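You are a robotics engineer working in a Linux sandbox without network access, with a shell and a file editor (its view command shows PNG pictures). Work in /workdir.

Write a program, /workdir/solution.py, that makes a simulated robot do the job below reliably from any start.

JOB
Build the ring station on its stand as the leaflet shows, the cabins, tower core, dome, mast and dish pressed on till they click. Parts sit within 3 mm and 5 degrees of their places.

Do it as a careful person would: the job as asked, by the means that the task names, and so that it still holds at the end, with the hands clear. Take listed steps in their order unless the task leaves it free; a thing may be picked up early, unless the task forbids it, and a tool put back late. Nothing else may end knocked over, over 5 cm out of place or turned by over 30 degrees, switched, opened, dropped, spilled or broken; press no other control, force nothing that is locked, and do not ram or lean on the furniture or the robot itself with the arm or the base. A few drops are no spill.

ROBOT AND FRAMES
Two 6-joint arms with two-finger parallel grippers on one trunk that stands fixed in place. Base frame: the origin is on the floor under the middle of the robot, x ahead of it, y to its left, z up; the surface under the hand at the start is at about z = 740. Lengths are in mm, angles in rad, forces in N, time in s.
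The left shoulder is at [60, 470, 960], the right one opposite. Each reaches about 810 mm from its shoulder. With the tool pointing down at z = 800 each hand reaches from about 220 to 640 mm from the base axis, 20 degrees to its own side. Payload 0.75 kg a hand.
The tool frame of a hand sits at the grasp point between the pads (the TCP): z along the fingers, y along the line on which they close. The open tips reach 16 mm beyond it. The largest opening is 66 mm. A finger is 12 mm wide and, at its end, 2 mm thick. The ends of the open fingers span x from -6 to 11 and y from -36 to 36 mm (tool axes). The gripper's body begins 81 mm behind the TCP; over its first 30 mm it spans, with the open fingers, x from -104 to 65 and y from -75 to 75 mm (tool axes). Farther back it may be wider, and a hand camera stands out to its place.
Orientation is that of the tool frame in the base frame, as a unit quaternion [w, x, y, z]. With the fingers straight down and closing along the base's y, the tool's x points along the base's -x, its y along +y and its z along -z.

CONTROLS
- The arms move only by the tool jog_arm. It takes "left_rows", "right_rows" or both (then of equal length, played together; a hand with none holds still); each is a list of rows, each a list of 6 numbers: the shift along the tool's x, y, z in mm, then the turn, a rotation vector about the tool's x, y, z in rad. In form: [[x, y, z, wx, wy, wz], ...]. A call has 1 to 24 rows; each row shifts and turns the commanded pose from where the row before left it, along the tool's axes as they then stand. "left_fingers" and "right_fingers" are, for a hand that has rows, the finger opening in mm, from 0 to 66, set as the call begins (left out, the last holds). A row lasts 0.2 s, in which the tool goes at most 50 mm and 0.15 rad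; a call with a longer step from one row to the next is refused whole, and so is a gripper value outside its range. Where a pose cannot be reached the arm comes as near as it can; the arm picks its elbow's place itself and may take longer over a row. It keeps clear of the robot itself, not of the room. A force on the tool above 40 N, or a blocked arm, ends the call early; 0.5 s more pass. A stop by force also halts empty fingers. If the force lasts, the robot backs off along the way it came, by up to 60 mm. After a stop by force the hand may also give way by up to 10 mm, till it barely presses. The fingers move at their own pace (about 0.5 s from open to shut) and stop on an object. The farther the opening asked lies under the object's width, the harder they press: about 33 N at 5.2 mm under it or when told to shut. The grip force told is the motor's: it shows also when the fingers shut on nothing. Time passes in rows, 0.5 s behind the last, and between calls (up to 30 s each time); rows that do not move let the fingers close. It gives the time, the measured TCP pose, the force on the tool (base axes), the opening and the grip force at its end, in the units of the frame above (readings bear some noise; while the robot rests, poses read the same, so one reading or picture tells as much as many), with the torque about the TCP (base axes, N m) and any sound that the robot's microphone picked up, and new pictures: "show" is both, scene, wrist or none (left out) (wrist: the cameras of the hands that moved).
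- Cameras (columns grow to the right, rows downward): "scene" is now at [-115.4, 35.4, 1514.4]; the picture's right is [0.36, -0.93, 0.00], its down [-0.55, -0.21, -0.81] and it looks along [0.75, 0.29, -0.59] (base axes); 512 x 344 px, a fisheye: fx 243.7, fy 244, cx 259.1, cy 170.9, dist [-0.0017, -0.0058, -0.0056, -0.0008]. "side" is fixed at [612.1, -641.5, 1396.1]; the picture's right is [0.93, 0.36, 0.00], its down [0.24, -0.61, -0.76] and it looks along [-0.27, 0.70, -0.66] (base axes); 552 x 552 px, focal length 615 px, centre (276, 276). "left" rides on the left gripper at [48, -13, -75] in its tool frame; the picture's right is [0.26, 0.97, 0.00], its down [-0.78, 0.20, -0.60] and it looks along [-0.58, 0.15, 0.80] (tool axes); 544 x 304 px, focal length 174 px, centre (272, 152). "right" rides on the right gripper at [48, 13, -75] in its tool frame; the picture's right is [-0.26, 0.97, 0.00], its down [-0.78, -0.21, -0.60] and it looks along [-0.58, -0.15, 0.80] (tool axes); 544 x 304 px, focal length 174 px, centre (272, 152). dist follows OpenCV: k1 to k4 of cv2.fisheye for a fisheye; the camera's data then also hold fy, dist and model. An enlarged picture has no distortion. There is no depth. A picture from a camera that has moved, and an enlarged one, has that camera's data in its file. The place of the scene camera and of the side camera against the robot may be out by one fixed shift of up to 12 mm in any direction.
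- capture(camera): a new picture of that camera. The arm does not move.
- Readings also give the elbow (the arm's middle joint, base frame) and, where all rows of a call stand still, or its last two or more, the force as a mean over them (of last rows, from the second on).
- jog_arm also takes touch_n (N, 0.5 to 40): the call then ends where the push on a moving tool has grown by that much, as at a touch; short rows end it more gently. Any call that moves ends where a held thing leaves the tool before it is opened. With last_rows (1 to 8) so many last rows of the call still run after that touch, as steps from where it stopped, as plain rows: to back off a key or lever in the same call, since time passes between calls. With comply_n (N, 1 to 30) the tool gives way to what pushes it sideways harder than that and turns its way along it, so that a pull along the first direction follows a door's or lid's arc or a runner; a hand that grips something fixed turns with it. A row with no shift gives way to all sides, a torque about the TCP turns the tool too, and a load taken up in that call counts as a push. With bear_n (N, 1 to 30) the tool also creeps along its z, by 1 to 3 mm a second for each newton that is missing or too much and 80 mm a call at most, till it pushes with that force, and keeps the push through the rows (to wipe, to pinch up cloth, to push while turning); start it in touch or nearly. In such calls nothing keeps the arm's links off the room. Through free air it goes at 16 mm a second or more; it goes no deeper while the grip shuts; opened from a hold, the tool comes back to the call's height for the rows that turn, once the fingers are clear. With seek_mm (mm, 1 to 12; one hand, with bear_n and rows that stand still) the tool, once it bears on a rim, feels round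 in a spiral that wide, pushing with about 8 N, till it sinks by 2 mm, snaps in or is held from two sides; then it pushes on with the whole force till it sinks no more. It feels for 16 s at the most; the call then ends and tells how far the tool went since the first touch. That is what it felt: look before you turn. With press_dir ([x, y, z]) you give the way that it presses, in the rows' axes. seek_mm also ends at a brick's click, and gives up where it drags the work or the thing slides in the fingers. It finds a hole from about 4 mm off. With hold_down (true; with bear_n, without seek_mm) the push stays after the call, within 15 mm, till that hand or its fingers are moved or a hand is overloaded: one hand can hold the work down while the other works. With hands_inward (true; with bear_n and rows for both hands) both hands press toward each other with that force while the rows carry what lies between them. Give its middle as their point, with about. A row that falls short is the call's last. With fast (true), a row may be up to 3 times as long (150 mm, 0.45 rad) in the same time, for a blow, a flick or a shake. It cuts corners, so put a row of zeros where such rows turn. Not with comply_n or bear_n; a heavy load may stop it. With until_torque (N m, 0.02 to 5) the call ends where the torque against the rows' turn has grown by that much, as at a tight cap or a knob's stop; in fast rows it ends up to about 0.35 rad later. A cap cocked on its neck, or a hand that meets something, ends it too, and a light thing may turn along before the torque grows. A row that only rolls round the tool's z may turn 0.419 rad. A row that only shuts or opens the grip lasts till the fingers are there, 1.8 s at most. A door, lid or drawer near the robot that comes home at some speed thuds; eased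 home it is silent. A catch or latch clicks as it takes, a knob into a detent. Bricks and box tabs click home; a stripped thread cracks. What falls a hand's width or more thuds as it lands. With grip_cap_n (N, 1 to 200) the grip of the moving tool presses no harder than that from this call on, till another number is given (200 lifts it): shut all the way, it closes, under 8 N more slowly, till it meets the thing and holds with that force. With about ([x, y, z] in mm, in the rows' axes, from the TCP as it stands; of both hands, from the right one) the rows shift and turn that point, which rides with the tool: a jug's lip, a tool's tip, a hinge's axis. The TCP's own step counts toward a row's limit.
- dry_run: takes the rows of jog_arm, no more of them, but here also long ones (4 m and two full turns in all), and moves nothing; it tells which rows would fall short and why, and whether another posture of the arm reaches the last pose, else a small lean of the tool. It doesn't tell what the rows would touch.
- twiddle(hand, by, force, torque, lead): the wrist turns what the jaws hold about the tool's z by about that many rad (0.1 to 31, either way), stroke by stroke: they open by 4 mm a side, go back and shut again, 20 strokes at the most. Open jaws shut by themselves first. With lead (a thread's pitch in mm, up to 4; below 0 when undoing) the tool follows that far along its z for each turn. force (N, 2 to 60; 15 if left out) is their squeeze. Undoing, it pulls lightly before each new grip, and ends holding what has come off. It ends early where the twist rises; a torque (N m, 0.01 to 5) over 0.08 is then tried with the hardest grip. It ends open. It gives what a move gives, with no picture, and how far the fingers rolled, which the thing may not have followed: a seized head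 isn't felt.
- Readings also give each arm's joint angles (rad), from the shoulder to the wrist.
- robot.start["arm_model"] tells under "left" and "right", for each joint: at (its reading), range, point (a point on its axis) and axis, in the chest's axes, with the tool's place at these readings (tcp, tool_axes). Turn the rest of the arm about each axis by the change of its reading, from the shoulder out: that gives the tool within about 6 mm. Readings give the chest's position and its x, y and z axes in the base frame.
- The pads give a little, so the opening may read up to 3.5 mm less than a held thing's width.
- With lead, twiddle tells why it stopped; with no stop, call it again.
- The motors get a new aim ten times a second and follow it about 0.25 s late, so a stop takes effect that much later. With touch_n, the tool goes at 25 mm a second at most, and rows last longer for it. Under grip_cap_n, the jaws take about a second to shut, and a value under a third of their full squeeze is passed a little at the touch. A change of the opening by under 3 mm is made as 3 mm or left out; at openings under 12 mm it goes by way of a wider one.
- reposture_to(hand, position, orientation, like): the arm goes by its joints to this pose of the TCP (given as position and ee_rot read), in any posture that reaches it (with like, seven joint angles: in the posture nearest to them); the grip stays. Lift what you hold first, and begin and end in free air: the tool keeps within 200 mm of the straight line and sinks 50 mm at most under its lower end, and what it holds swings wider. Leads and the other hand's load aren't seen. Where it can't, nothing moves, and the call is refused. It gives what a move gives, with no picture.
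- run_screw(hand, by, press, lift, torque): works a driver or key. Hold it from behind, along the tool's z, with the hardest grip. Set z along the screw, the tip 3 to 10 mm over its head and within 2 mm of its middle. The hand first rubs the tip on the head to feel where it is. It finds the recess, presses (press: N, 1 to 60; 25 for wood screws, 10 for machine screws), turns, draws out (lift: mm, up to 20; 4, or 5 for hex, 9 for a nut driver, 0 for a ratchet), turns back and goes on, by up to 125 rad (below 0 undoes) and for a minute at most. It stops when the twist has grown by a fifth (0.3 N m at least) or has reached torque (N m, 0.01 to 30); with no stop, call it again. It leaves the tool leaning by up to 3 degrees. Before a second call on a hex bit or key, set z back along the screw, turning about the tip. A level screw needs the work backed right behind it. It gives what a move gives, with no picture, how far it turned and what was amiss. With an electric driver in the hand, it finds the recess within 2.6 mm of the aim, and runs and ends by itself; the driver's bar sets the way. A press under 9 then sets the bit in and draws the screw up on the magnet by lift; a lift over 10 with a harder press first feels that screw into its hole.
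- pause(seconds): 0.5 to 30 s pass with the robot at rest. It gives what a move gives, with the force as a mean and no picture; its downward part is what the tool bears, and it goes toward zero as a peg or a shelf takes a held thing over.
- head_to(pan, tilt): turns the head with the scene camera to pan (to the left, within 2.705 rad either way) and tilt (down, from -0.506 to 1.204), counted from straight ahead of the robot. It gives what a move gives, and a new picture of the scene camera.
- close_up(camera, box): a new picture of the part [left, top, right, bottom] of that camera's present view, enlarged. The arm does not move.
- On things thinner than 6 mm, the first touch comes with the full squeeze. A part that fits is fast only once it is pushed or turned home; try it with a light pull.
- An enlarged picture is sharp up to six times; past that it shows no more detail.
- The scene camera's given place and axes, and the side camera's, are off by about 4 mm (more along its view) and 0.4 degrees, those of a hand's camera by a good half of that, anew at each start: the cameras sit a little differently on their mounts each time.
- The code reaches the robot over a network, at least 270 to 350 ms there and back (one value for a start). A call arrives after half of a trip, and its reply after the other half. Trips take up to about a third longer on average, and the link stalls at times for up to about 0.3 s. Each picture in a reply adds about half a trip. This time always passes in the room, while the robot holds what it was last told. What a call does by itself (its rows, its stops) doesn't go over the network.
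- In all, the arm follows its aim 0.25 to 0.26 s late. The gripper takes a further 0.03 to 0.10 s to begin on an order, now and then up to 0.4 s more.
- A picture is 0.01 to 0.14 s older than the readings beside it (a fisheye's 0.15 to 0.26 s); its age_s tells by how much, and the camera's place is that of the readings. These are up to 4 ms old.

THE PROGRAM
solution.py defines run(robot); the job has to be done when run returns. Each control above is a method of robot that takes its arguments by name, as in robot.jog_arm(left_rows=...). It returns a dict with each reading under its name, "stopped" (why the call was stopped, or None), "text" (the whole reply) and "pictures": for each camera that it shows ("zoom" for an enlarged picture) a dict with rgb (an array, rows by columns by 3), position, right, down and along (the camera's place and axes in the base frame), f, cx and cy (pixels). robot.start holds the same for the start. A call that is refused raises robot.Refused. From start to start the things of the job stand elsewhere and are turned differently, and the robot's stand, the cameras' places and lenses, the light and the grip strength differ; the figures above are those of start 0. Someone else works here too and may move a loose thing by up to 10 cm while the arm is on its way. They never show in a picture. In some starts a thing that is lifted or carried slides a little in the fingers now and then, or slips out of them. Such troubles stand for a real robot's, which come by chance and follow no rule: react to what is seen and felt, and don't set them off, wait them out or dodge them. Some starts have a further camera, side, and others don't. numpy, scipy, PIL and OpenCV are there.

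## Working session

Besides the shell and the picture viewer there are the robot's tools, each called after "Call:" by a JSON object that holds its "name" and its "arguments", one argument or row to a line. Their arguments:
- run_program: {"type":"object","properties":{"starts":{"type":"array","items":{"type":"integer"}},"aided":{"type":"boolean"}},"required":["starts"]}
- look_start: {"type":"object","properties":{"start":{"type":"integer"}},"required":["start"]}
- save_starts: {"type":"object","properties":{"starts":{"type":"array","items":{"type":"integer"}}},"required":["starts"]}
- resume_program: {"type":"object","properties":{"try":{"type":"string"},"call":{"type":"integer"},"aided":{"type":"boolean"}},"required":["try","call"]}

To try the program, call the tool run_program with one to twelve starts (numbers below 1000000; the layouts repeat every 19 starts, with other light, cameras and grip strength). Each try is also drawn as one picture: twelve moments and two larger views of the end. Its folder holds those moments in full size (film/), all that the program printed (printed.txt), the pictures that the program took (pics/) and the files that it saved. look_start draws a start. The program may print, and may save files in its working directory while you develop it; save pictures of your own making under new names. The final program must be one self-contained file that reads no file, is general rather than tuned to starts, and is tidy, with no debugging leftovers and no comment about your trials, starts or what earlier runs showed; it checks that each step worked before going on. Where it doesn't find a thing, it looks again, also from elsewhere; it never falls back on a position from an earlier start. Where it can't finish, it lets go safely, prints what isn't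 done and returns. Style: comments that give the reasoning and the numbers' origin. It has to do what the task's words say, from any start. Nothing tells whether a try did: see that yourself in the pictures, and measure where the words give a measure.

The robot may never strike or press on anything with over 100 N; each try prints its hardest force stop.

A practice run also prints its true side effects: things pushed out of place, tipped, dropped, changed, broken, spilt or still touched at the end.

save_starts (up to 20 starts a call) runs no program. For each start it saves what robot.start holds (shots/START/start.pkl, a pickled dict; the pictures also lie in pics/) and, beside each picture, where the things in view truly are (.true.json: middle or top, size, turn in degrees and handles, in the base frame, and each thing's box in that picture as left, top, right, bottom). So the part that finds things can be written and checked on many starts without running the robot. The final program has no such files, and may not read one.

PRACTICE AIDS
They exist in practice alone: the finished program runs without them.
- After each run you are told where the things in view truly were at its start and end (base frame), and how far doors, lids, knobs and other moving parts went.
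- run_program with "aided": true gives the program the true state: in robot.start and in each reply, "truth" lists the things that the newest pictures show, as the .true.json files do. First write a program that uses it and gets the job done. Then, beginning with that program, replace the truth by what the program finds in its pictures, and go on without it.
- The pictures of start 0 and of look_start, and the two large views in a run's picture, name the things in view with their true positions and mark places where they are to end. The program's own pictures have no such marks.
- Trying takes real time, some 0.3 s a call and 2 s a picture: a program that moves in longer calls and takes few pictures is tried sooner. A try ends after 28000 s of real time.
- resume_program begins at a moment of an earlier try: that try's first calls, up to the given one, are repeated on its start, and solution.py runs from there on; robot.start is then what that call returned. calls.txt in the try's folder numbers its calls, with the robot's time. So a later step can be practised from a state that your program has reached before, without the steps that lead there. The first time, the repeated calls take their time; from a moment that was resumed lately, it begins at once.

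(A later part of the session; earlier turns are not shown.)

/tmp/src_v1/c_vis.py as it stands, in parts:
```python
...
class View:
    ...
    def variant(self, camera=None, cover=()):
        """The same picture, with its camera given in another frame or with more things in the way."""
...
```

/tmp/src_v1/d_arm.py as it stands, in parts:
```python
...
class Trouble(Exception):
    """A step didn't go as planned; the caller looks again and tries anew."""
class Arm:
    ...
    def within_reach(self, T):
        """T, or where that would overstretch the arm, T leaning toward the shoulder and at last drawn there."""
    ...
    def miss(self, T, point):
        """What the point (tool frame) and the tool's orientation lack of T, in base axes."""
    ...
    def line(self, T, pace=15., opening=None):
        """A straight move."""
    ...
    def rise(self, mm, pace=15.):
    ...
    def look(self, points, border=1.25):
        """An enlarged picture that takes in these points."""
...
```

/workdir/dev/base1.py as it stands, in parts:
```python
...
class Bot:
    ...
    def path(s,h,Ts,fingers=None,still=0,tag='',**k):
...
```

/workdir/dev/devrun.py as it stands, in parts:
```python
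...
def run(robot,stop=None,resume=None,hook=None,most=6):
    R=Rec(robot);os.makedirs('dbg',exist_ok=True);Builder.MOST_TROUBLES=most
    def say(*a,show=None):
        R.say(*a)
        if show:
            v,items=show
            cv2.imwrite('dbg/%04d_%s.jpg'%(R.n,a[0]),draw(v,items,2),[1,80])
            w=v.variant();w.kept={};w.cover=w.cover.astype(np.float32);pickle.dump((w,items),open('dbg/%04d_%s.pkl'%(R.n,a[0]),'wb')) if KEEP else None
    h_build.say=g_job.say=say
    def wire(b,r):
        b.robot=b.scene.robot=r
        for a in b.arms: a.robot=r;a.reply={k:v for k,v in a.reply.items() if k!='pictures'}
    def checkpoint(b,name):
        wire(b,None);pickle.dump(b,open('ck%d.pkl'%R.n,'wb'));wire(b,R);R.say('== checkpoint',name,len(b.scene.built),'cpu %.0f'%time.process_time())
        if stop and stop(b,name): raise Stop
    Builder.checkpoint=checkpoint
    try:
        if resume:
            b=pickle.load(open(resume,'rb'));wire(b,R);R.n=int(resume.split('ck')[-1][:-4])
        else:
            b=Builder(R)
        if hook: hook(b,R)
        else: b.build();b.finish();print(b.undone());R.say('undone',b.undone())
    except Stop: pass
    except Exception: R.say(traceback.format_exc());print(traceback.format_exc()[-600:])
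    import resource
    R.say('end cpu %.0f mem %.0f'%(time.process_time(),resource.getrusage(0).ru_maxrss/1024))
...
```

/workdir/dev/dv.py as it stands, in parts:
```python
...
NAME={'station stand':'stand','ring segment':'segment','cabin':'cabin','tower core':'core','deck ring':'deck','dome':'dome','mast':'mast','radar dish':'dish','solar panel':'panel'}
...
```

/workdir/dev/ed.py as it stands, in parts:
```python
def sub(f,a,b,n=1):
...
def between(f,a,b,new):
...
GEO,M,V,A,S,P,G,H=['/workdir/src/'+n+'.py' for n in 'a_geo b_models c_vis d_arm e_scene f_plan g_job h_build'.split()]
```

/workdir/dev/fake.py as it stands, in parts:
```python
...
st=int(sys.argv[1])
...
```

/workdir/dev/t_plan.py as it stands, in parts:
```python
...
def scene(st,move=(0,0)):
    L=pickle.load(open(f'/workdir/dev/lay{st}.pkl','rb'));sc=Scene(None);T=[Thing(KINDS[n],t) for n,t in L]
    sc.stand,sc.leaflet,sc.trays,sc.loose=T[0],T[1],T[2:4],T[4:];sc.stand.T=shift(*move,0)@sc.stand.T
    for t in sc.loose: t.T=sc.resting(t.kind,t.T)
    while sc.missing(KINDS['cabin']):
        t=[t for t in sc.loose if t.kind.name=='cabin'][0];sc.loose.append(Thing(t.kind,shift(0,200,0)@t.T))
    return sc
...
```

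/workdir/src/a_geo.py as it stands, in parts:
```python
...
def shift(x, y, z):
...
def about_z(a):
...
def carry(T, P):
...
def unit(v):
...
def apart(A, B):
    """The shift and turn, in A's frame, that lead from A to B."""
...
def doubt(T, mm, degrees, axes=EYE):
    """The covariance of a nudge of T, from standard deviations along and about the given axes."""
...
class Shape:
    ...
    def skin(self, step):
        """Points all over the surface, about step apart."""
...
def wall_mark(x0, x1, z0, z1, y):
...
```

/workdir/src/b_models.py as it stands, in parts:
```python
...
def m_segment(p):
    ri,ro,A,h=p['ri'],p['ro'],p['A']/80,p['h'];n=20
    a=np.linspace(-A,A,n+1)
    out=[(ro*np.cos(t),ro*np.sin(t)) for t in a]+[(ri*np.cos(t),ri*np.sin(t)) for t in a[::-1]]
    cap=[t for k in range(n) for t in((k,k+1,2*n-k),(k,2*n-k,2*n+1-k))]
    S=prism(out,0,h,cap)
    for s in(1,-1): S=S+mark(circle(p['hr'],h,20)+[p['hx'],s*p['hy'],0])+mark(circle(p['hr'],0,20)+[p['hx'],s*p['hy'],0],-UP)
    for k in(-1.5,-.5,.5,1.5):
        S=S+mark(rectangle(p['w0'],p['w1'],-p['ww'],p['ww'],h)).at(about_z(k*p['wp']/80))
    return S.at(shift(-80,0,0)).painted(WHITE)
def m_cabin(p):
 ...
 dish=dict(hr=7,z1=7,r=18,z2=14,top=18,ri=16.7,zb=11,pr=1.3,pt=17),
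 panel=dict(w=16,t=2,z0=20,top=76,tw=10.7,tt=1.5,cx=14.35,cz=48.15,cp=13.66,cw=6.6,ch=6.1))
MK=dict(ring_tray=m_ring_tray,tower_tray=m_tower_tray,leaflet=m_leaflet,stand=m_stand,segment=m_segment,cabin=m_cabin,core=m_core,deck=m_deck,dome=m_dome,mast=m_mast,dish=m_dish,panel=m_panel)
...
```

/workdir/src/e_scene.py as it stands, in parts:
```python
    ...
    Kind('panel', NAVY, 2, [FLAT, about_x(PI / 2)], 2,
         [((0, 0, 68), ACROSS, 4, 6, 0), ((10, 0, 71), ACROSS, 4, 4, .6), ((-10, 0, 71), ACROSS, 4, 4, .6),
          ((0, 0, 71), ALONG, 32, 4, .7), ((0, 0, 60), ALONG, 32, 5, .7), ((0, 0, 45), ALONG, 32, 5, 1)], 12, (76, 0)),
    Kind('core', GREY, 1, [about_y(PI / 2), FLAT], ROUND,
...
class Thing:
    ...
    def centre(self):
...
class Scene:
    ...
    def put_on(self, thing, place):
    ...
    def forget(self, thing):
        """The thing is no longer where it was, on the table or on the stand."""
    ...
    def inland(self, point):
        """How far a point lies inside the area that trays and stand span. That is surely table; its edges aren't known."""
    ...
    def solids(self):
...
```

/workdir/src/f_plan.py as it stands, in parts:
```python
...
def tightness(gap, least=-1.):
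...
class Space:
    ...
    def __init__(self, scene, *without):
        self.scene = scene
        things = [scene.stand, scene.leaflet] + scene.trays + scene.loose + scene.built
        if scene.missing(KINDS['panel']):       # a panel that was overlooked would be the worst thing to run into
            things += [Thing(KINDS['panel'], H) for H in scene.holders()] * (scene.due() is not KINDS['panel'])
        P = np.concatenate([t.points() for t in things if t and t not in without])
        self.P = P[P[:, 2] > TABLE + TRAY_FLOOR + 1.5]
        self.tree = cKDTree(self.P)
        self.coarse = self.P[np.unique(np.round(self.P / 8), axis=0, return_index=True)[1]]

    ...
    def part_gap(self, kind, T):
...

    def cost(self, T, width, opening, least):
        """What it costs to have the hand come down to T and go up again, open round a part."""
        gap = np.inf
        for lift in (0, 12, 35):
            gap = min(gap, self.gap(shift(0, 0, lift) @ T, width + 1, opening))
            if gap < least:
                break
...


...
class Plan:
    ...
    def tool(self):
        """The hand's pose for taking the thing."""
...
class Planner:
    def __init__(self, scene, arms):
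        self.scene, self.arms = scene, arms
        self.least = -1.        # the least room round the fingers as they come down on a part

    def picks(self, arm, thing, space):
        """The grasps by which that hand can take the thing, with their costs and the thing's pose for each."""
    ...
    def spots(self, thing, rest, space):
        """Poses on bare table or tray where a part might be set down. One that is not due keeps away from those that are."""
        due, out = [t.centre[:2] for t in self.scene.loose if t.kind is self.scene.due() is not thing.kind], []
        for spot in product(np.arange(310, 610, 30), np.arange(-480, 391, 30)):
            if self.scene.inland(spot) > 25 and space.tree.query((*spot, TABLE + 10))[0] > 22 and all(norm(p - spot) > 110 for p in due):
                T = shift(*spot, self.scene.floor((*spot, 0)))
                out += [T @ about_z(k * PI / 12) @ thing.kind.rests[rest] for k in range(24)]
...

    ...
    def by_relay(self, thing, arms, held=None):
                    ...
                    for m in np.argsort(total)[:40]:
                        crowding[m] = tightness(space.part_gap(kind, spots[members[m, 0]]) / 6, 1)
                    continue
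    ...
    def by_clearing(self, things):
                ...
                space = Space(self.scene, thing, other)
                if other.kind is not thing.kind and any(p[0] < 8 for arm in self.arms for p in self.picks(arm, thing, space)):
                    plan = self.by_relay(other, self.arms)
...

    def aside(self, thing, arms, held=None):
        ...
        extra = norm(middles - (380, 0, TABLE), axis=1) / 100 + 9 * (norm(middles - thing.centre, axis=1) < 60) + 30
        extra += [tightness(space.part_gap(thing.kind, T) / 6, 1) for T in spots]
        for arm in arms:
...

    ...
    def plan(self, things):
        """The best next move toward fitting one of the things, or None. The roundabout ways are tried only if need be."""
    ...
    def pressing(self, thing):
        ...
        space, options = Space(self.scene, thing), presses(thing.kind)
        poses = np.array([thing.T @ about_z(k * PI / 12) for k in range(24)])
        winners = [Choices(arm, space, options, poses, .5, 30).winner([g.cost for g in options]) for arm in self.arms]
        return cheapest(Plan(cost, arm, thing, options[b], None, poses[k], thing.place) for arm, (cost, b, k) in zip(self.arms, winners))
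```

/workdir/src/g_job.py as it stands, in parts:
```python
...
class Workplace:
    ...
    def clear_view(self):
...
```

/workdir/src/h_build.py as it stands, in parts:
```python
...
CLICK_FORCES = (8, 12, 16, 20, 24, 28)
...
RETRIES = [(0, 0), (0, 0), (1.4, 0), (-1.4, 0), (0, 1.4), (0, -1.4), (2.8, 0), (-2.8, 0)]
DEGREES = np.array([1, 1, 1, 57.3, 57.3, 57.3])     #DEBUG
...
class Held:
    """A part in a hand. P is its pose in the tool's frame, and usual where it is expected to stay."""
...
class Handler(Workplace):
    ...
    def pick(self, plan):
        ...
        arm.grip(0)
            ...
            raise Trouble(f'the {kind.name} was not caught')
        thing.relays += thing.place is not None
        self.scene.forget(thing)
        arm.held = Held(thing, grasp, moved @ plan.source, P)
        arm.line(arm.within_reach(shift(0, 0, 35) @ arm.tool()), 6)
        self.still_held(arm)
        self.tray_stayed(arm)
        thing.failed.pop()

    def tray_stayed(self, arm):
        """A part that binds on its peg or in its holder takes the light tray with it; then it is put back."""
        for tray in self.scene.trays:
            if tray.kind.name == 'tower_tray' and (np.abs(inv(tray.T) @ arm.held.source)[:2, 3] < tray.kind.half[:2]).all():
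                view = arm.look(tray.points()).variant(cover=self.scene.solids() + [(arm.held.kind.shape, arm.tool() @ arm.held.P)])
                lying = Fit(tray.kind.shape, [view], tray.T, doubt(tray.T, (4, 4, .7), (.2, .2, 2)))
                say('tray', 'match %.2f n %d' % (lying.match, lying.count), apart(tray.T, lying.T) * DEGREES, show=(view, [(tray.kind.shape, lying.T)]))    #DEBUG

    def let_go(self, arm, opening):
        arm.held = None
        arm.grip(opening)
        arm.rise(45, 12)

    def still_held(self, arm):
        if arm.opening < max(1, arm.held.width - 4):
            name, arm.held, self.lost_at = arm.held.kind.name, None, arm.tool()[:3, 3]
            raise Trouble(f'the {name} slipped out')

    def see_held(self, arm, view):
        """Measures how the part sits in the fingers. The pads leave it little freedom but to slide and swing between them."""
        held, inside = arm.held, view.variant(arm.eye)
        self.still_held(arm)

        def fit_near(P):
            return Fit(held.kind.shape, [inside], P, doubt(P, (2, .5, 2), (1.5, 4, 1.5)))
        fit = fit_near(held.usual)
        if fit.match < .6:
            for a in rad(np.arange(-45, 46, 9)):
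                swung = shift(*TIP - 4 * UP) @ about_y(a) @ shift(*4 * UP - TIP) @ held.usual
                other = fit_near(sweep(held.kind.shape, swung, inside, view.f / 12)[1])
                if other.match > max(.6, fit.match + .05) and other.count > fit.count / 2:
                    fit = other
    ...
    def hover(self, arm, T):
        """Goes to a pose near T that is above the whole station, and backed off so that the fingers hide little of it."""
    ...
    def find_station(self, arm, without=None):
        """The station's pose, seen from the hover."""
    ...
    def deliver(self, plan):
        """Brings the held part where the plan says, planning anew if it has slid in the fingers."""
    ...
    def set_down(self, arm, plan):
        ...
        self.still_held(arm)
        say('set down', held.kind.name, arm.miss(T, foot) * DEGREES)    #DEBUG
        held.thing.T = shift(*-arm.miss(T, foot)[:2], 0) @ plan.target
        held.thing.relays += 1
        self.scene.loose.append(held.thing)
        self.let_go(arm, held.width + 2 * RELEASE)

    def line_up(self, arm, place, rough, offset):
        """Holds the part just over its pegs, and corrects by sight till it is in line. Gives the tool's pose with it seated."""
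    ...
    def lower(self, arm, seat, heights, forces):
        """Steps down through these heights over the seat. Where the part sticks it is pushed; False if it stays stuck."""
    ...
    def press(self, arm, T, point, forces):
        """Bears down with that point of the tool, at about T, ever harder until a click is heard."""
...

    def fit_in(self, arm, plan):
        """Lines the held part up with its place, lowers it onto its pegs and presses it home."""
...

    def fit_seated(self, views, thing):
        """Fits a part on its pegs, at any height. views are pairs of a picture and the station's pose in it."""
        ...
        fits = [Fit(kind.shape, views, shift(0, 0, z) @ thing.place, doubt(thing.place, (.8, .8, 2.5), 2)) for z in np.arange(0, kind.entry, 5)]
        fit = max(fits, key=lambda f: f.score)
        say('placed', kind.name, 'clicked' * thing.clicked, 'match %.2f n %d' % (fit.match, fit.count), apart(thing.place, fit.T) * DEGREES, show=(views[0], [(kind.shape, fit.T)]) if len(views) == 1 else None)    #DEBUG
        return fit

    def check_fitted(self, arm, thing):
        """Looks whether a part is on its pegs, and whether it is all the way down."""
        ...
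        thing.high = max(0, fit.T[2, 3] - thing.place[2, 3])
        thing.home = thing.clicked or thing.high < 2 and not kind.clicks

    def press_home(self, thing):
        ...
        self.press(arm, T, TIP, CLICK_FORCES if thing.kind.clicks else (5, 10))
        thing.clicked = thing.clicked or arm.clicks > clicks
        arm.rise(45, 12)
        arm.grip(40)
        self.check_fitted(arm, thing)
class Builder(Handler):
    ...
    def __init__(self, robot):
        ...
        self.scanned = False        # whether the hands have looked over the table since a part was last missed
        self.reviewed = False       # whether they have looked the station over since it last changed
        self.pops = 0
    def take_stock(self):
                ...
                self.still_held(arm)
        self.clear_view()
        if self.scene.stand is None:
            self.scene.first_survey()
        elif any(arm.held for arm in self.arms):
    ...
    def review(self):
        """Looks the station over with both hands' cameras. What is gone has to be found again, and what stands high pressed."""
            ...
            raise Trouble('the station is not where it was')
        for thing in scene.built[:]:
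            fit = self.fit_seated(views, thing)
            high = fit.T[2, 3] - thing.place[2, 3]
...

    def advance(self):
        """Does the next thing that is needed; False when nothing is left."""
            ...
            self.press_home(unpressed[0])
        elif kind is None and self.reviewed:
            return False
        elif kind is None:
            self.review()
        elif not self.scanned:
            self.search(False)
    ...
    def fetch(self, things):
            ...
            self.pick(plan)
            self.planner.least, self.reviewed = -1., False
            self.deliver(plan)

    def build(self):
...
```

View /tmp/m.png

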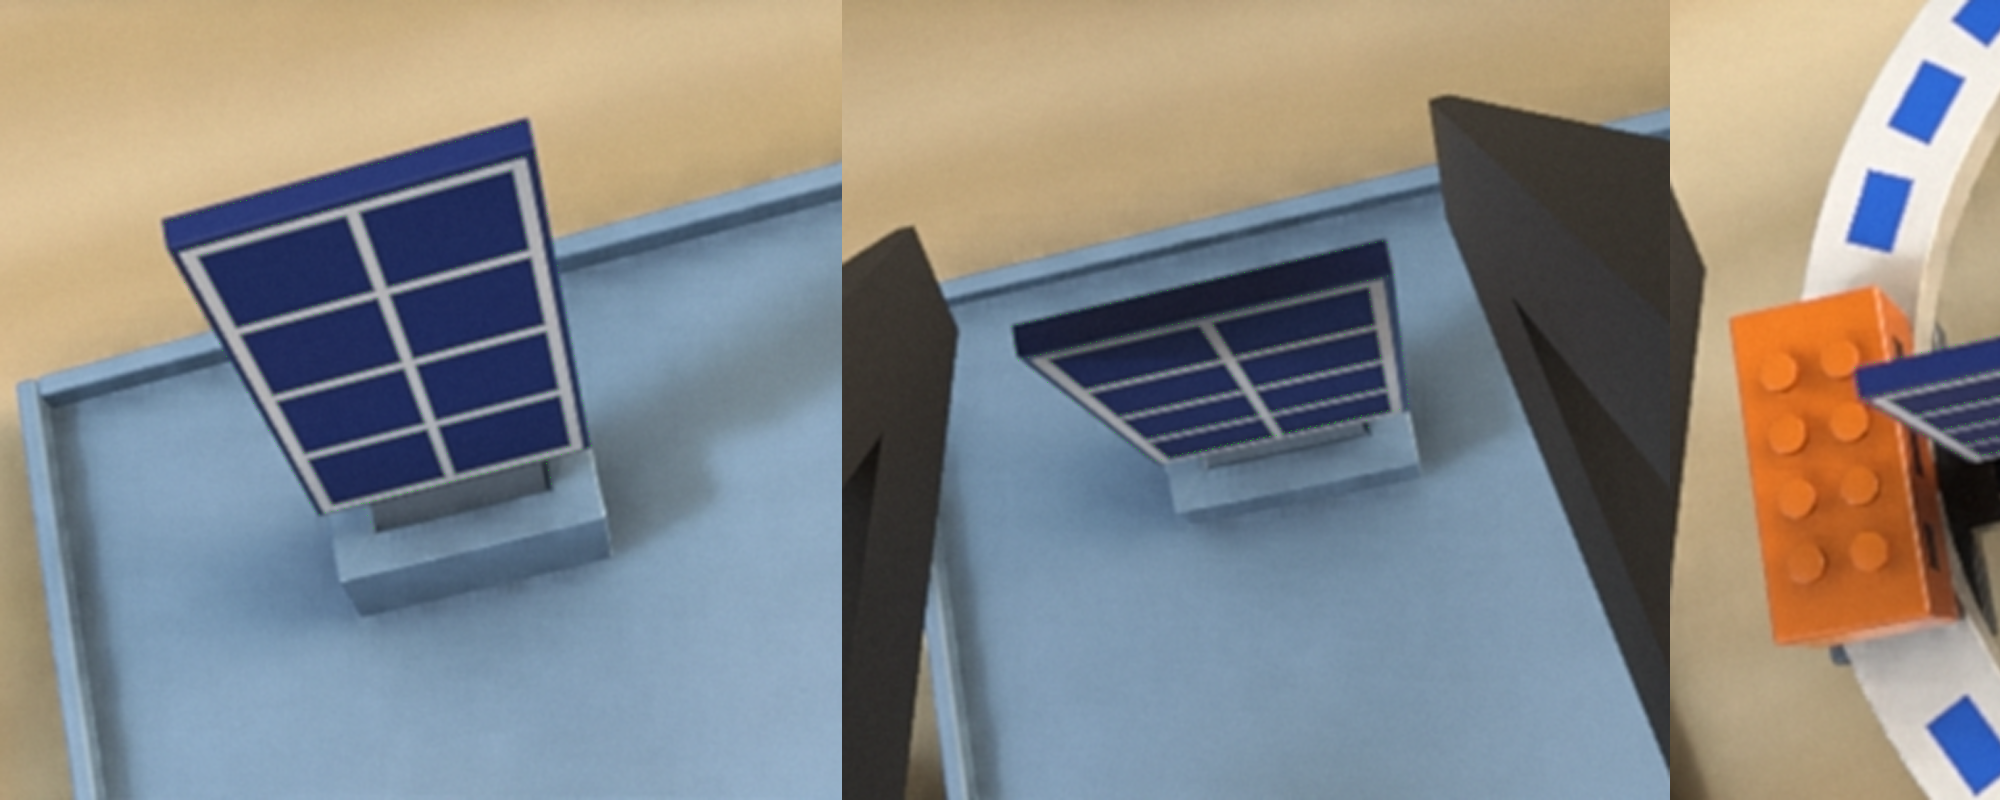

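```bash
cd /workdir; cp -r src /tmp/src_v2; cat > /tmp/e1.py <<'E'
import sys; sys.path.insert(0,'/workdir/dev'); from ed import *
sub(M,"""    for s in(1,-1):
        for i in(-.5,.5):
            for j in(-1.5,-.5,.5,1.5):""","""    for s in(1,-1):
        S=S+wall_mark(-15.2,15.2,20.9,75.3,s*(t+.1))
        for i in(-.5,.5):
            for j in(-1.5,-.5,.5,1.5):""")
sub(M,"panel=dict(w=16,t=2,","panel=dict(w=16,t=1.5,")
sub(M,"tw=10.7,tt=1.5","tw=10,tt=1.5")
sub(S,"[((0, 0, 68), ACROSS, 4, 6, 0), ((10, 0, 71), ACROSS, 4, 4, .6), ((-10, 0, 71), ACROSS, 4, 4, .6),","[((0, 0, 68), ACROSS, 3, 6, 0), ((10, 0, 71), ACROSS, 3, 4, .6), ((-10, 0, 71), ACROSS, 3, 4, .6),")
sub(S,"12, (76, 0)),","12, (76, 16)),")
sub(P,"""        self.tree = cKDTree(self.P)
""","""        self.tree, self.from_above = cKDTree(self.P), cKDTree(self.P[:, :2])
""")
sub(P,"""    def cost(self, T, width, opening, least):""","""    def crowding(self, kind, T):
        \"\"\"What it costs to lower a part to T and lift it again. The ring overhangs, so the room counts as seen from above.\"\"\"
        return 2 * tightness(self.from_above.query(carry(T, kind.skin[::5])[:, :2], distance_upper_bound=40)[0].min() / 7, 1)

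    def cost(self, T, width, opening, least):""")
sub(P,"crowding[m] = tightness(space.part_gap(kind, spots[members[m, 0]]) / 6, 1)","crowding[m] = space.crowding(kind, spots[members[m, 0]])")
sub(P,"extra += [tightness(space.part_gap(thing.kind, T) / 6, 1) for T in spots]","extra += [space.crowding(thing.kind, T) for T in spots]")
sub(P,"""        due, out = [t.centre[:2] for t in self.scene.loose if t.kind is self.scene.due() is not thing.kind], []
        for spot in product(np.arange(310, 610, 30), np.arange(-480, 391, 30)):
            if self.scene.inland(spot) > 25 and space.tree.query((*spot, TABLE + 10))[0] > 22 and all(norm(p - spot) > 110 for p in due):
""","""        shunned, out = [t.centre[:2] for t in self.scene.loose if t.kind is self.scene.due() is not thing.kind], []
        for spot in product(np.arange(310, 610, 20), np.arange(-480, 391, 20)):
            if self.scene.inland(spot) > 25 and space.from_above.query(spot)[0] > 16 and all(norm(p - spot) > 110 for p in shunned) \\
                    and all(norm(p - spot) > 50 for p in self.blocked):
""")
sub(P,"""        self.least = -1.        # the least room round the fingers as they come down on a part
""","""        self.least = -1.        # the least room round the fingers as they come down on a part
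        self.blocked = []       # spots where a part could not be set down
""")
sub(P,"if other.kind is not thing.kind and any(","if other.kind is not thing.kind and other.relays < 2 and any(")
sub(P,"""        poses = np.array([thing.T @ about_z(k * PI / 12) for k in range(24)])
""","""        # On a panel's thin top both fingertips have to stand crosswise, or they slide off.
        poses = np.array([thing.T @ about_z(k * PI / 12) for k in ((5, 6, 7, 17, 18, 19) if thing.kind.name == 'panel' else range(24))])
""")
E
python3 /tmp/e1.py; cat dev/ed.py; cd dev; (python3 t_plan.py 0 1 2 3 4 > /tmp/p1.txt 2>&1 &  python3 t_plan.py 5 6 7 8 9 > /tmp/p2.txt 2>&1; wait); cat /tmp/p1.txt /tmp/p2.txt
```

```text
def sub(f,a,b,n=1):
    s=open(f).read(); assert s.count(a)>=1,(f,a); open(f,'w').write(s.replace(a,b) if n==0 else s.replace(a,b,n))
def between(f,a,b,new):
    s=open(f).read(); i=s.index(a); j=s.index(b,i) if b else len(s); open(f,'w').write(s[:i]+new+s[j:])
GEO,M,V,A,S,P,G,H=['/workdir/src/'+n+'.py' for n in 'a_geo b_models c_vis d_arm e_scene f_plan g_job h_build'.split()]
0 [431.  -8.] 18s Lseg 0.5 -7/-7 | Lseg 1.3 -21/-21 | Lseg 1.3 -14/-14 | Rseg^ 15.5 -7/-7 | Lseg 4.4 -21/-21 | Lcab 0.3 -14/-14 | Lcab 0.4 -13/-14 | Lcab 2.9 -35/-35 | Lcab 3.1 -42/-42 | Rcor 6.9 28/-62 | Rdec 0.4 -14/-14 | Rdom 1.6 -21/-21 | Rmas 4.7 13/-82 | Rdis 0.5 -21/-21 | Rpan 0.4 -14/-14 | Rpan 4.9 -49/-49
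1 [434. -15.] 13s Lseg 0.5 -7/-7 | Lseg 1.2 -21/-21 | Lseg 1.4 -20/-21 | Lseg 10.4 -21/-21>(336,53) | Rseg 3.8 -7/-7 | Lcab 0.3 -14/-14 | Lcab 0.4 -13/-14 | Lcab 3.7 -35/-35 | Lcab 4.2 -42/-42 | Rcor 5.8 21/-69 | Rdec 0.4 -14/-14 | Rdom 1.6 -21/-21 | Rmas 4.6 20/-75 | Rdis 0.5 -21/-21 | Rpan 0.4 -14/-14 | Rpan 5.5 -49/-49
2 [506. -56.] 21s Lseg 2.1 -28/-27 | Lseg 2.8 -27/-27 | Lseg 3.6 -34/-35 | Lseg 8.2 -35/-35>(382,-104) | Rseg 1.2 -21/-21 | Lcab 1.1 -27/-27 | Lcab 1.4 -28/-27 | Lcab 5.5 -7/-7>(390,20) | Rcab 1.0 -7/-7 | Lcab 8.8 7/7>(410,40) | Rcab 3.5 -35/-35 | Rcor 10.5 -7/-7>(454,-287) | Rcor 3.4 27/-62 | Rdec 0.8 -21/-21 | Rdom 1.6 -21/-21 | Rmas 4.9 13/-82 | Rdis 0.7 -21/-21 | Rpan 0.5 -14/-14 | Rpan 4.5 -49/-49
3 [363. -15.] 21s Lseg 0.6 -7/-7 | Lseg 1.0 -13/-14 | Lseg 4.9 7/7 | Rseg^ 13.5 7/7 | Lseg 0.7 -14/-14 | Lcab 0.4 -7/-7 | Lcab 1.3 -35/-35 | Lcab 1.7 -27/-27 | Lcab 7.3 -20/-21>(470,200) | Lcab 2.0 -21/-21 | Rcor 5.1 27/-62 | Rdec 0.5 -14/-14 | Rdom 3.4 -35/-35 | Rmas~ 13.3 7/-89 | Rdis 0.4 -14/-14 | Rpan 0.4 -14/-14 | Rpan 1.3 -14/-14
4 [ 405. -162.] 19s Rseg 2.2 -35/-35 | Rseg 3.6 -35/-35 | Rseg 6.3 -35/-35 | Lseg 7.8 -21/-21>(338,97) | Rseg 1.8 -21/-21 | Rcab 0.9 -21/-21 | Rcab 1.3 7/7 | Rcab 1.4 -14/-14 | Lcab 2.4 -35/-35 | Rcor 10.6 0/0>(307,42) | Rcor 3.2 35/-55 | Rdec 0.5 -14/-14 | Rdom 1.3 0/0 | Rmas 3.7 27/-68 | Rdis 0.4 -13/-14 | Rpan 0.4 -14/-14 | Rpan 0.5 -7/-7
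5 [ 526. -150.] 19s Rseg 2.2 -35/-35 | Rseg 5.9 -35/-35 | Lseg 6.3 -7/-7>(382,64) | Rseg 1.1 -14/-14 | Lseg~ 26.3 -34/-35>(361,122) | Rseg 12.5 42/42 | Rcab 0.6 -14/-14 | Rcab 1.2 -7/-7 | Rcab 2.3 -35/-35 | Lcab 8.1 -35/-35>(350,100) | Rcab 1.5 -27/-28 | Rcor 4.5 27/-62 | Rdec 0.5 -13/-14 | Rdom 1.5 -14/-14 | Rmas 9.8 -14/-14>(350,-140) | Rmas 3.8 34/-61 | Rdis 0.4 -14/-14 | Rpan 0.4 -14/-14 | Rpan 2.3 -14/-14
6 [430. -69.] 21s Lseg 0.9 -14/-14 | Lseg 1.4 -21/-21 | Lseg 2.9 -28/-27 | Lseg 8.7 -7/-7>(350,30) | Rseg 1.6 0/0 | Lcab 0.4 -21/-21 | Lcab 0.5 -13/-14 | Lcab 7.1 -21/-21>(390,120) | Rcab 1.7 -35/-35 | Lcab 7.0 -7/-7>(350,20) | Rcab 1.1 -7/-7 | Rcor 9.0 14/-76 | Rdec 0.4 -14/-14 | Rdom 1.3 0/0 | Rmas 9.6 14/14>(439,-338) | Rmas 3.8 34/-61 | Rdis 0.4 -14/-14 | Rpan 0.4 -14/-14 | Rpan 1.2 -14/-14
7 [500. -62.] 21s Lseg 2.2 -28/-27 | Lseg 2.8 -35/-35 | Lseg 3.1 -28/-27 | Lseg~ 40.6 -35/-35>(383,26) | Lseg 10.6 -7/-7>(390,30) | Rseg 1.6 -21/-21 | Lcab 1.3 -27/-27 | Lcab 1.5 -28/-27 | Lcab 5.6 -7/-7>(390,20) | Rcab 0.7 -14/-14 | Lcab 7.9 -14/-14>(430,40) | Rcab 2.3 -35/-35 | Rcor 3.9 28/-62 | Rdec 0.5 -14/-14 | Rdom 1.7 -14/-14 | Rmas~ 20.5 -18/-14>(459,-318) | Rmas 3.8 34/-61 | Rdis 0.4 -21/-21 | Rpan 0.4 -14/-14 | Rpan 4.8 -49/-49
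8 [398. -61.] 21s Lseg 0.6 -7/-7 | Lseg 1.2 -13/-14 | Lseg 5.2 -13/-14 | Rseg^ 13.7 -21/-21 | Lseg 2.0 -20/-21 | Lcab 0.3 -14/-14 | Lcab 2.0 -13/-14 | Lcab 7.2 -6/-7>(390,100) | Rcab 1.2 -27/-27 | Lcab 8.4 -28/-27>(330,120) | Rcab 2.3 -21/-21 | Rcor 3.6 34/-55 | Rdec 0.5 -14/-14 | Rdom 1.3 0/0 | Rmas 4.5 27/-68 | Rdis 0.4 -14/-14 | Rpan 0.4 -14/-14 | Rpan 0.6 -7/-7
9 [423. -66.] 17s Lseg 0.9 -14/-14 | Lseg 1.7 -21/-21 | Lseg 4.1 -35/-35 | Lseg 7.3 -14/-14>(330,30) | Rseg 1.3 -7/-7 | Lcab 0.4 -13/-14 | Lcab 0.4 -14/-14 | Lcab 5.7 0/0>(330,20) | Rcab 0.5 -7/-7 | Lcab 7.1 -35/-35>(310,40) | Rcab 0.4 -14/-14 | Rcor 7.9 28/-62 | Rdec 0.5 -14/-14 | Rdom 1.3 0/0 | Rmas 8.9 -13/-14>(384,-320) | Rmas 3.8 34/-61 | Rdis 0.4 -14/-14 | Rpan 0.5 -7/-7 | Rpan 0.9 -7/-7
```

```bash
cd /workdir; cat > /tmp/e2.py <<'E'
import sys; sys.path.insert(0,'/workdir/dev'); from ed import *
between(H,"        thing.relays += thing.place is not None\n","    def let_go(","""        thing.relays += thing.place is not None
        way_out = self.way_out(thing)
        self.scene.forget(thing)
        arm.held, taken = Held(thing, grasp, moved @ plan.source, P), arm.tool()
        for step in [10 * UP, 10 * UP + way_out] * bool(way_out.any()) + [35 * UP + way_out]:
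            arm.line(arm.within_reach(shift(*step) @ taken), 6)
        self.still_held(arm)
        if self.tray_lifted(arm):
            arm.line(taken, 4)
            self.scene.loose.append(thing)
            self.let_go(arm, grasp.opening)
            raise Trouble(f'the tray came up with the {kind.name}')
        thing.failed.pop()

    def way_out(self, thing):
        \"\"\"The level shift that draws a part out from under the ring, so that it can be lifted without catching on it.\"\"\"
        points = thing.points()[::5]
        roof = np.concatenate([t.points() for t in [self.scene.stand] + self.scene.built])
        roof = roof[roof[:, 2] > points[:, 2].max()]
        if thing.place is not None or not len(roof):
            return np.zeros(3)
        roof, out = cKDTree(roof[:, :2]), unit((thing.centre - self.scene.stand.centre) * (1, 1, 0))
        return out * next((mm for mm in range(0, 120, 4) if roof.query((points + mm * out)[:, :2])[0].min() > 4), 0)

    def tray_lifted(self, arm):
        \"\"\"A part that binds on its peg or in its holder takes the light tray with it.\"\"\"
        for tray in self.scene.trays:
            if tray.kind.name == 'tower_tray' and (np.abs(inv(tray.T) @ arm.held.source)[:2, 3] < tray.kind.half[:2]).all():
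                view = arm.look(tray.points()).variant(cover=self.scene.solids() + [(arm.held.kind.shape, arm.tool() @ arm.held.P)])
                lying = Fit(tray.kind.shape, [view], tray.T, doubt(tray.T, (4, 4, .7), (.2, .2, 2)))
                say('tray', 'match %.2f n %d' % (lying.match, lying.count), apart(tray.T, lying.T) * DEGREES, show=(view, [(tray.kind.shape, lying.T)]))    #DEBUG
                if lying.count > 120 and lying.match < .45:
                    cov = doubt(tray.T, (6, 6, 12), (6, 6, 3))
                    raised = max((Fit(tray.kind.shape, [view], shift(0, 0, z) @ tray.T, cov) for z in (5, 15, 25)), key=lambda f: f.score)
                    say('tray raised', 'match %.2f n %d' % (raised.match, raised.count), apart(tray.T, raised.T) * DEGREES)    #DEBUG
                    return raised.match > lying.match + .1 and carry(raised.T, tray.kind.skin)[:, 2].max() > TABLE + 18
        return False

""")
sub(H,"""        say('set down', held.kind.name, arm.miss(T, foot) * DEGREES)    #DEBUG
""","""        say('set down', held.kind.name, arm.miss(T, foot) * DEGREES)    #DEBUG
        if arm.miss(T, foot)[2] < -5 and held.deliveries < 6:
            self.planner.blocked.append(carry(plan.target, held.kind.middle)[:2])
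            raise Trouble(f'something lies where the {held.kind.name} was to go')
""")
between(H,"    def fit_in(self","    def fit_seated(","""    def thread(self, arm, seat):
        \"\"\"Lowers the lined-up part onto its pegs. Gives the seat as they define it, or None if the part sticks.\"\"\"
        kind, foot = arm.held.kind, arm.held.P[:3, 3]
        if not self.lower(arm, seat, kind.entry + np.array([1, -1.5, -4.5]), (3, 6)):
            return None
        seat, end = shift(*-arm.miss(seat, foot)[:2], 0) @ seat, 3 if kind.clicks else .5
        self.lower(arm, seat, np.r_[np.arange(kind.entry - 8, end + 1.5, -4), end], (5, 10))
        return seat if arm.miss(seat, foot)[2] > -4.3 else None

    def fit_in(self, arm, plan):
        \"\"\"Lines the held part up with its place, lowers it onto its pegs and presses it home.\"\"\"
        scene, held, kind, thing = self.scene, arm.held, arm.held.kind, arm.held.thing
        place, clicks = inv(scene.stand.T) @ plan.target, arm.clicks
        for k, (along, across) in enumerate(RETRIES):
            if k % 2 == 0:
                if k:
                    self.hover(arm, arm.tool())
                stand = self.find_station(arm)
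            ahead = unit(arm.tool()[:3, :3] @ SIGHT * (1, 1, 0))
            aimed = self.line_up(arm, place, stand, along * ahead + across * np.cross(UP, ahead))
            seat = self.thread(arm, aimed)
            if seat is not None or arm.clicks > clicks:
                break
            arm.rise(kind.entry + 10 + arm.miss(aimed, held.P[:3, 3])[2], 5)
        else:
            thing.failed.append((arm, held.grasp))
            raise Trouble(f'the {kind.name} would not go on')
        scene.put_on(thing, plan.place)
        try:
            if arm.clicks == clicks:
                self.press(arm, seat, held.P[:3, 3], CLICK_FORCES if kind.clicks else (4,))
                thing.home = not kind.clicks and arm.miss(seat, held.P[:3, 3])[2] > -2
        finally:
            self.let_go(arm, held.width + 2 * RELEASE)
            thing.clicked = arm.clicks > clicks
        self.check_fitted(arm, thing)

""")
sub(H,"""        fit = max(fits, key=lambda f: f.score)
        say('placed'""","""        fit = max(fits, key=lambda f: f.score - 3 * abs(f.T[2, 3] - thing.place[2, 3]))       # in doubt, it is seated
        say('placed'""")
sub(H,"thing.home = thing.clicked or thing.high < 2 and not kind.clicks","thing.home = thing.home or thing.clicked or thing.high < 2 and not kind.clicks")
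sub(H,"""        thing.clicked = thing.clicked or arm.clicks > clicks
""","""        thing.clicked = thing.clicked or arm.clicks > clicks
        thing.home = not thing.kind.clicks and abs(arm.miss(T, TIP)[2]) < 2
""")
between(H,"        for thing in scene.built[:]:\n","    def advance(","""        covered = False      # the tower's highest part vouches for those under it, which it mostly hides
        for thing in scene.built[::-1]:
            in_tower = not thing.place[:2, 3].any()
            if in_tower and covered:
                continue
            fit = self.fit_seated(views, thing)
            high = fit.T[2, 3] - thing.place[2, 3]
            covered = covered or in_tower and fit.match > .55 and high < 2.5
            if fit.count > 80 and fit.match < .3:
                scene.forget(thing)
                self.scanned = False
            elif fit.count > 80 and fit.match > .55 and high > 2.5:
                thing.high, thing.home = high, False
        self.reviewed = True

""")
sub(H,"""        elif kind is None and self.reviewed:
            return False
        elif kind is None:
            self.review()
""","""        elif scene.built and not self.reviewed:
            self.review()
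        elif kind is None:
            return False
""")
sub(H,"""            self.planner.least, self.reviewed = -1., False
            self.deliver(plan)
""","""            self.planner.least = -1.
            self.deliver(plan)
            # Parts that merely lie on their pegs are looked over before the next step locks them in.
            self.reviewed = self.scene.due() is things[0].kind or things[0].kind.clicks and self.scene.due() is not None
""")
sub(H,"""        self.clear_view()
        if self.scene.stand is None:""","""        self.clear_view()
        self.reviewed = False
        if self.scene.stand is None:""")
sub(H,"self.reviewed = False       # whether they have looked the station over since it last changed","self.reviewed = False       # whether they have looked the station over since there was cause to")
# truth in the log
f='/workdir/dev/devrun.py'
sub(f,"""    def say(*a,show=None):
        R.say(*a)
""","""    def truth_note(word):
        tt=getattr(R,'last_truth',None);b=B[0] if B else None
        if not tt or b is None: return ()
        arm=[x for x in b.arms if x.held]
        if word in('held','lined up','relaxed') and arm: kind=arm[0].held.kind;c=carry(arm[0].tool()@arm[0].held.P,kind.middle)
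        elif word=='placed' and b.scene.built: kind=b.scene.built[-1].kind;c=b.scene.built[-1].centre
        else: return ()
        same=[t for t in tt if NAME.get(t['name'])==kind.name];st=[t for t in tt if t['name']=='station stand']
        if not same or not st: return ()
        t=min(same,key=lambda t:norm(t['centre']-c));off=np.r_[st[0]['centre'][:2]-b.scene.stand.T[:2,3],0]
        return ('true',np.round(t['centre']-c-off,1),'t',t['tilt'])
    B=[]
    def say(*a,show=None):
        R.say(*a,*truth_note(a[0]))
""")
sub(f,"        if hook: hook(b,R)","        B.append(b)\n        if hook: hook(b,R)")
E
python3 /tmp/e2.py; cd dev; cat fake.py | head -60; timeout 900 python3 fake.py 6 16 2>&1 | tail -5; grep -c . /tmp/fake/log.txt; grep "TROUBLE\|undone\|Trace" /tmp/fake/log.txt | head
```

```text
"""dev only: a crude stand-in for the robot that catches Python errors. No physics; Fit is replaced by the identity."""
from dv import *
import devrun, h_build, g_job, e_scene, c_vis, d_arm
from h_build import *
from t_plan import scene, FR
class F:
    Refused=ValueError
    def __init__(s):
        s.start=FR.start;s.A={n:Arm(FR,n) for n in('left','right')};s.T={n:a.forward(a.q) for n,a in s.A.items()};s.o=dict(left=66,right=66);s.t=0;s.b=None
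    def rep(s):
        r=dict(stopped=None,text='heard: snap' if np.random.rand()<.1 else '',time_s=s.t)
        for n,a in s.A.items():
            q=a.inverse(s.T[n]);q=q+a.lag(q).mean(0)
            r.update({n+'_joint angles':np.insert(q,2,0),n+'_position':a.forward(q)[:3,3],n+'_opening':s.o[n],n+'_wrist_force':[0,0,0],n+'_wrist_torque':[0,0,0],n+'_gripper_force':0})
        return r
    def jog_arm(s,**k):
        for n in s.A:
            rows=k.get(n+'_rows',[]);assert len(rows)<=24
            for row in rows:
                assert norm(row[:3])<=50 and norm(row[3:])<=.15,row
                s.T[n]=nudge(s.T[n],row);s.t+=.2
            if n+'_fingers' in k: s.o[n]=k[n+'_fingers'] or s.o[n]-2*PLAY
        s.t+=.85;return s.rep()
    def reposture_to(s,hand,position,orientation,like):
        s.T[hand]=pose(Rotation.from_quat(np.roll(orientation,-1)).as_matrix(),position);s.t+=1.05;return s.rep()
    def pause(s,seconds): return s.rep()
    def close_up(s,camera,box):
        a=s.A[camera];q=a.inverse(s.T[camera]);C=a.forward(q+a.lag(q).mean(0))@a.eye_read;s.t+=.5;k=544/(box[2]-box[0])
        return dict(pictures=dict(zoom=dict(rgb=np.zeros((304,544,3),np.uint8),f=174*k,cx=(272-box[0])*k,cy=(152-box[1])*k,right=C[:3,0],down=C[:3,1],along=C[:3,2],position=C[:3,3])),text='')
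def init(self,shape,views,prior,cov,start=None,first=0):
    self.T,self.cov,self.match,self.rim,self.count,self.score=prior,cov/100,.9,.9,200,1
Fit.__init__=init;c_vis.sweep=lambda shape,T,view,reach:(1,T)
def survey(self,*a): pass
st=int(sys.argv[1])
def first(self):
    s=scene(st);self.stand,self.leaflet,self.trays,self.loose=s.stand,s.leaflet,s.trays,s.loose
Scene.first_survey=first;Scene.find_parts=survey;Scene.survey=survey;Scene.stand_seen=lambda s:s.stand.T
os.system('rm -rf /tmp/fake;mkdir /tmp/fake');sc=scene(st);scene=lambda st:sc;os.chdir('/tmp/fake');devrun.KEEP=False;devrun.draw=lambda *a:np.zeros((2,2,3),np.uint8)
sys.path.insert(0,'/workdir');import solution
devrun.run(F(),hook=solution.hook if len(sys.argv)>3 else None,stop=lambda b,n:len(b.scene.built)>=int(sys.argv[2]))
[]
469
 145.0 #84 TROUBLE something keeps the hand from the segment
 359.4 #233 TROUBLE something keeps the hand from the segment
1165.3 #755 undone []
```

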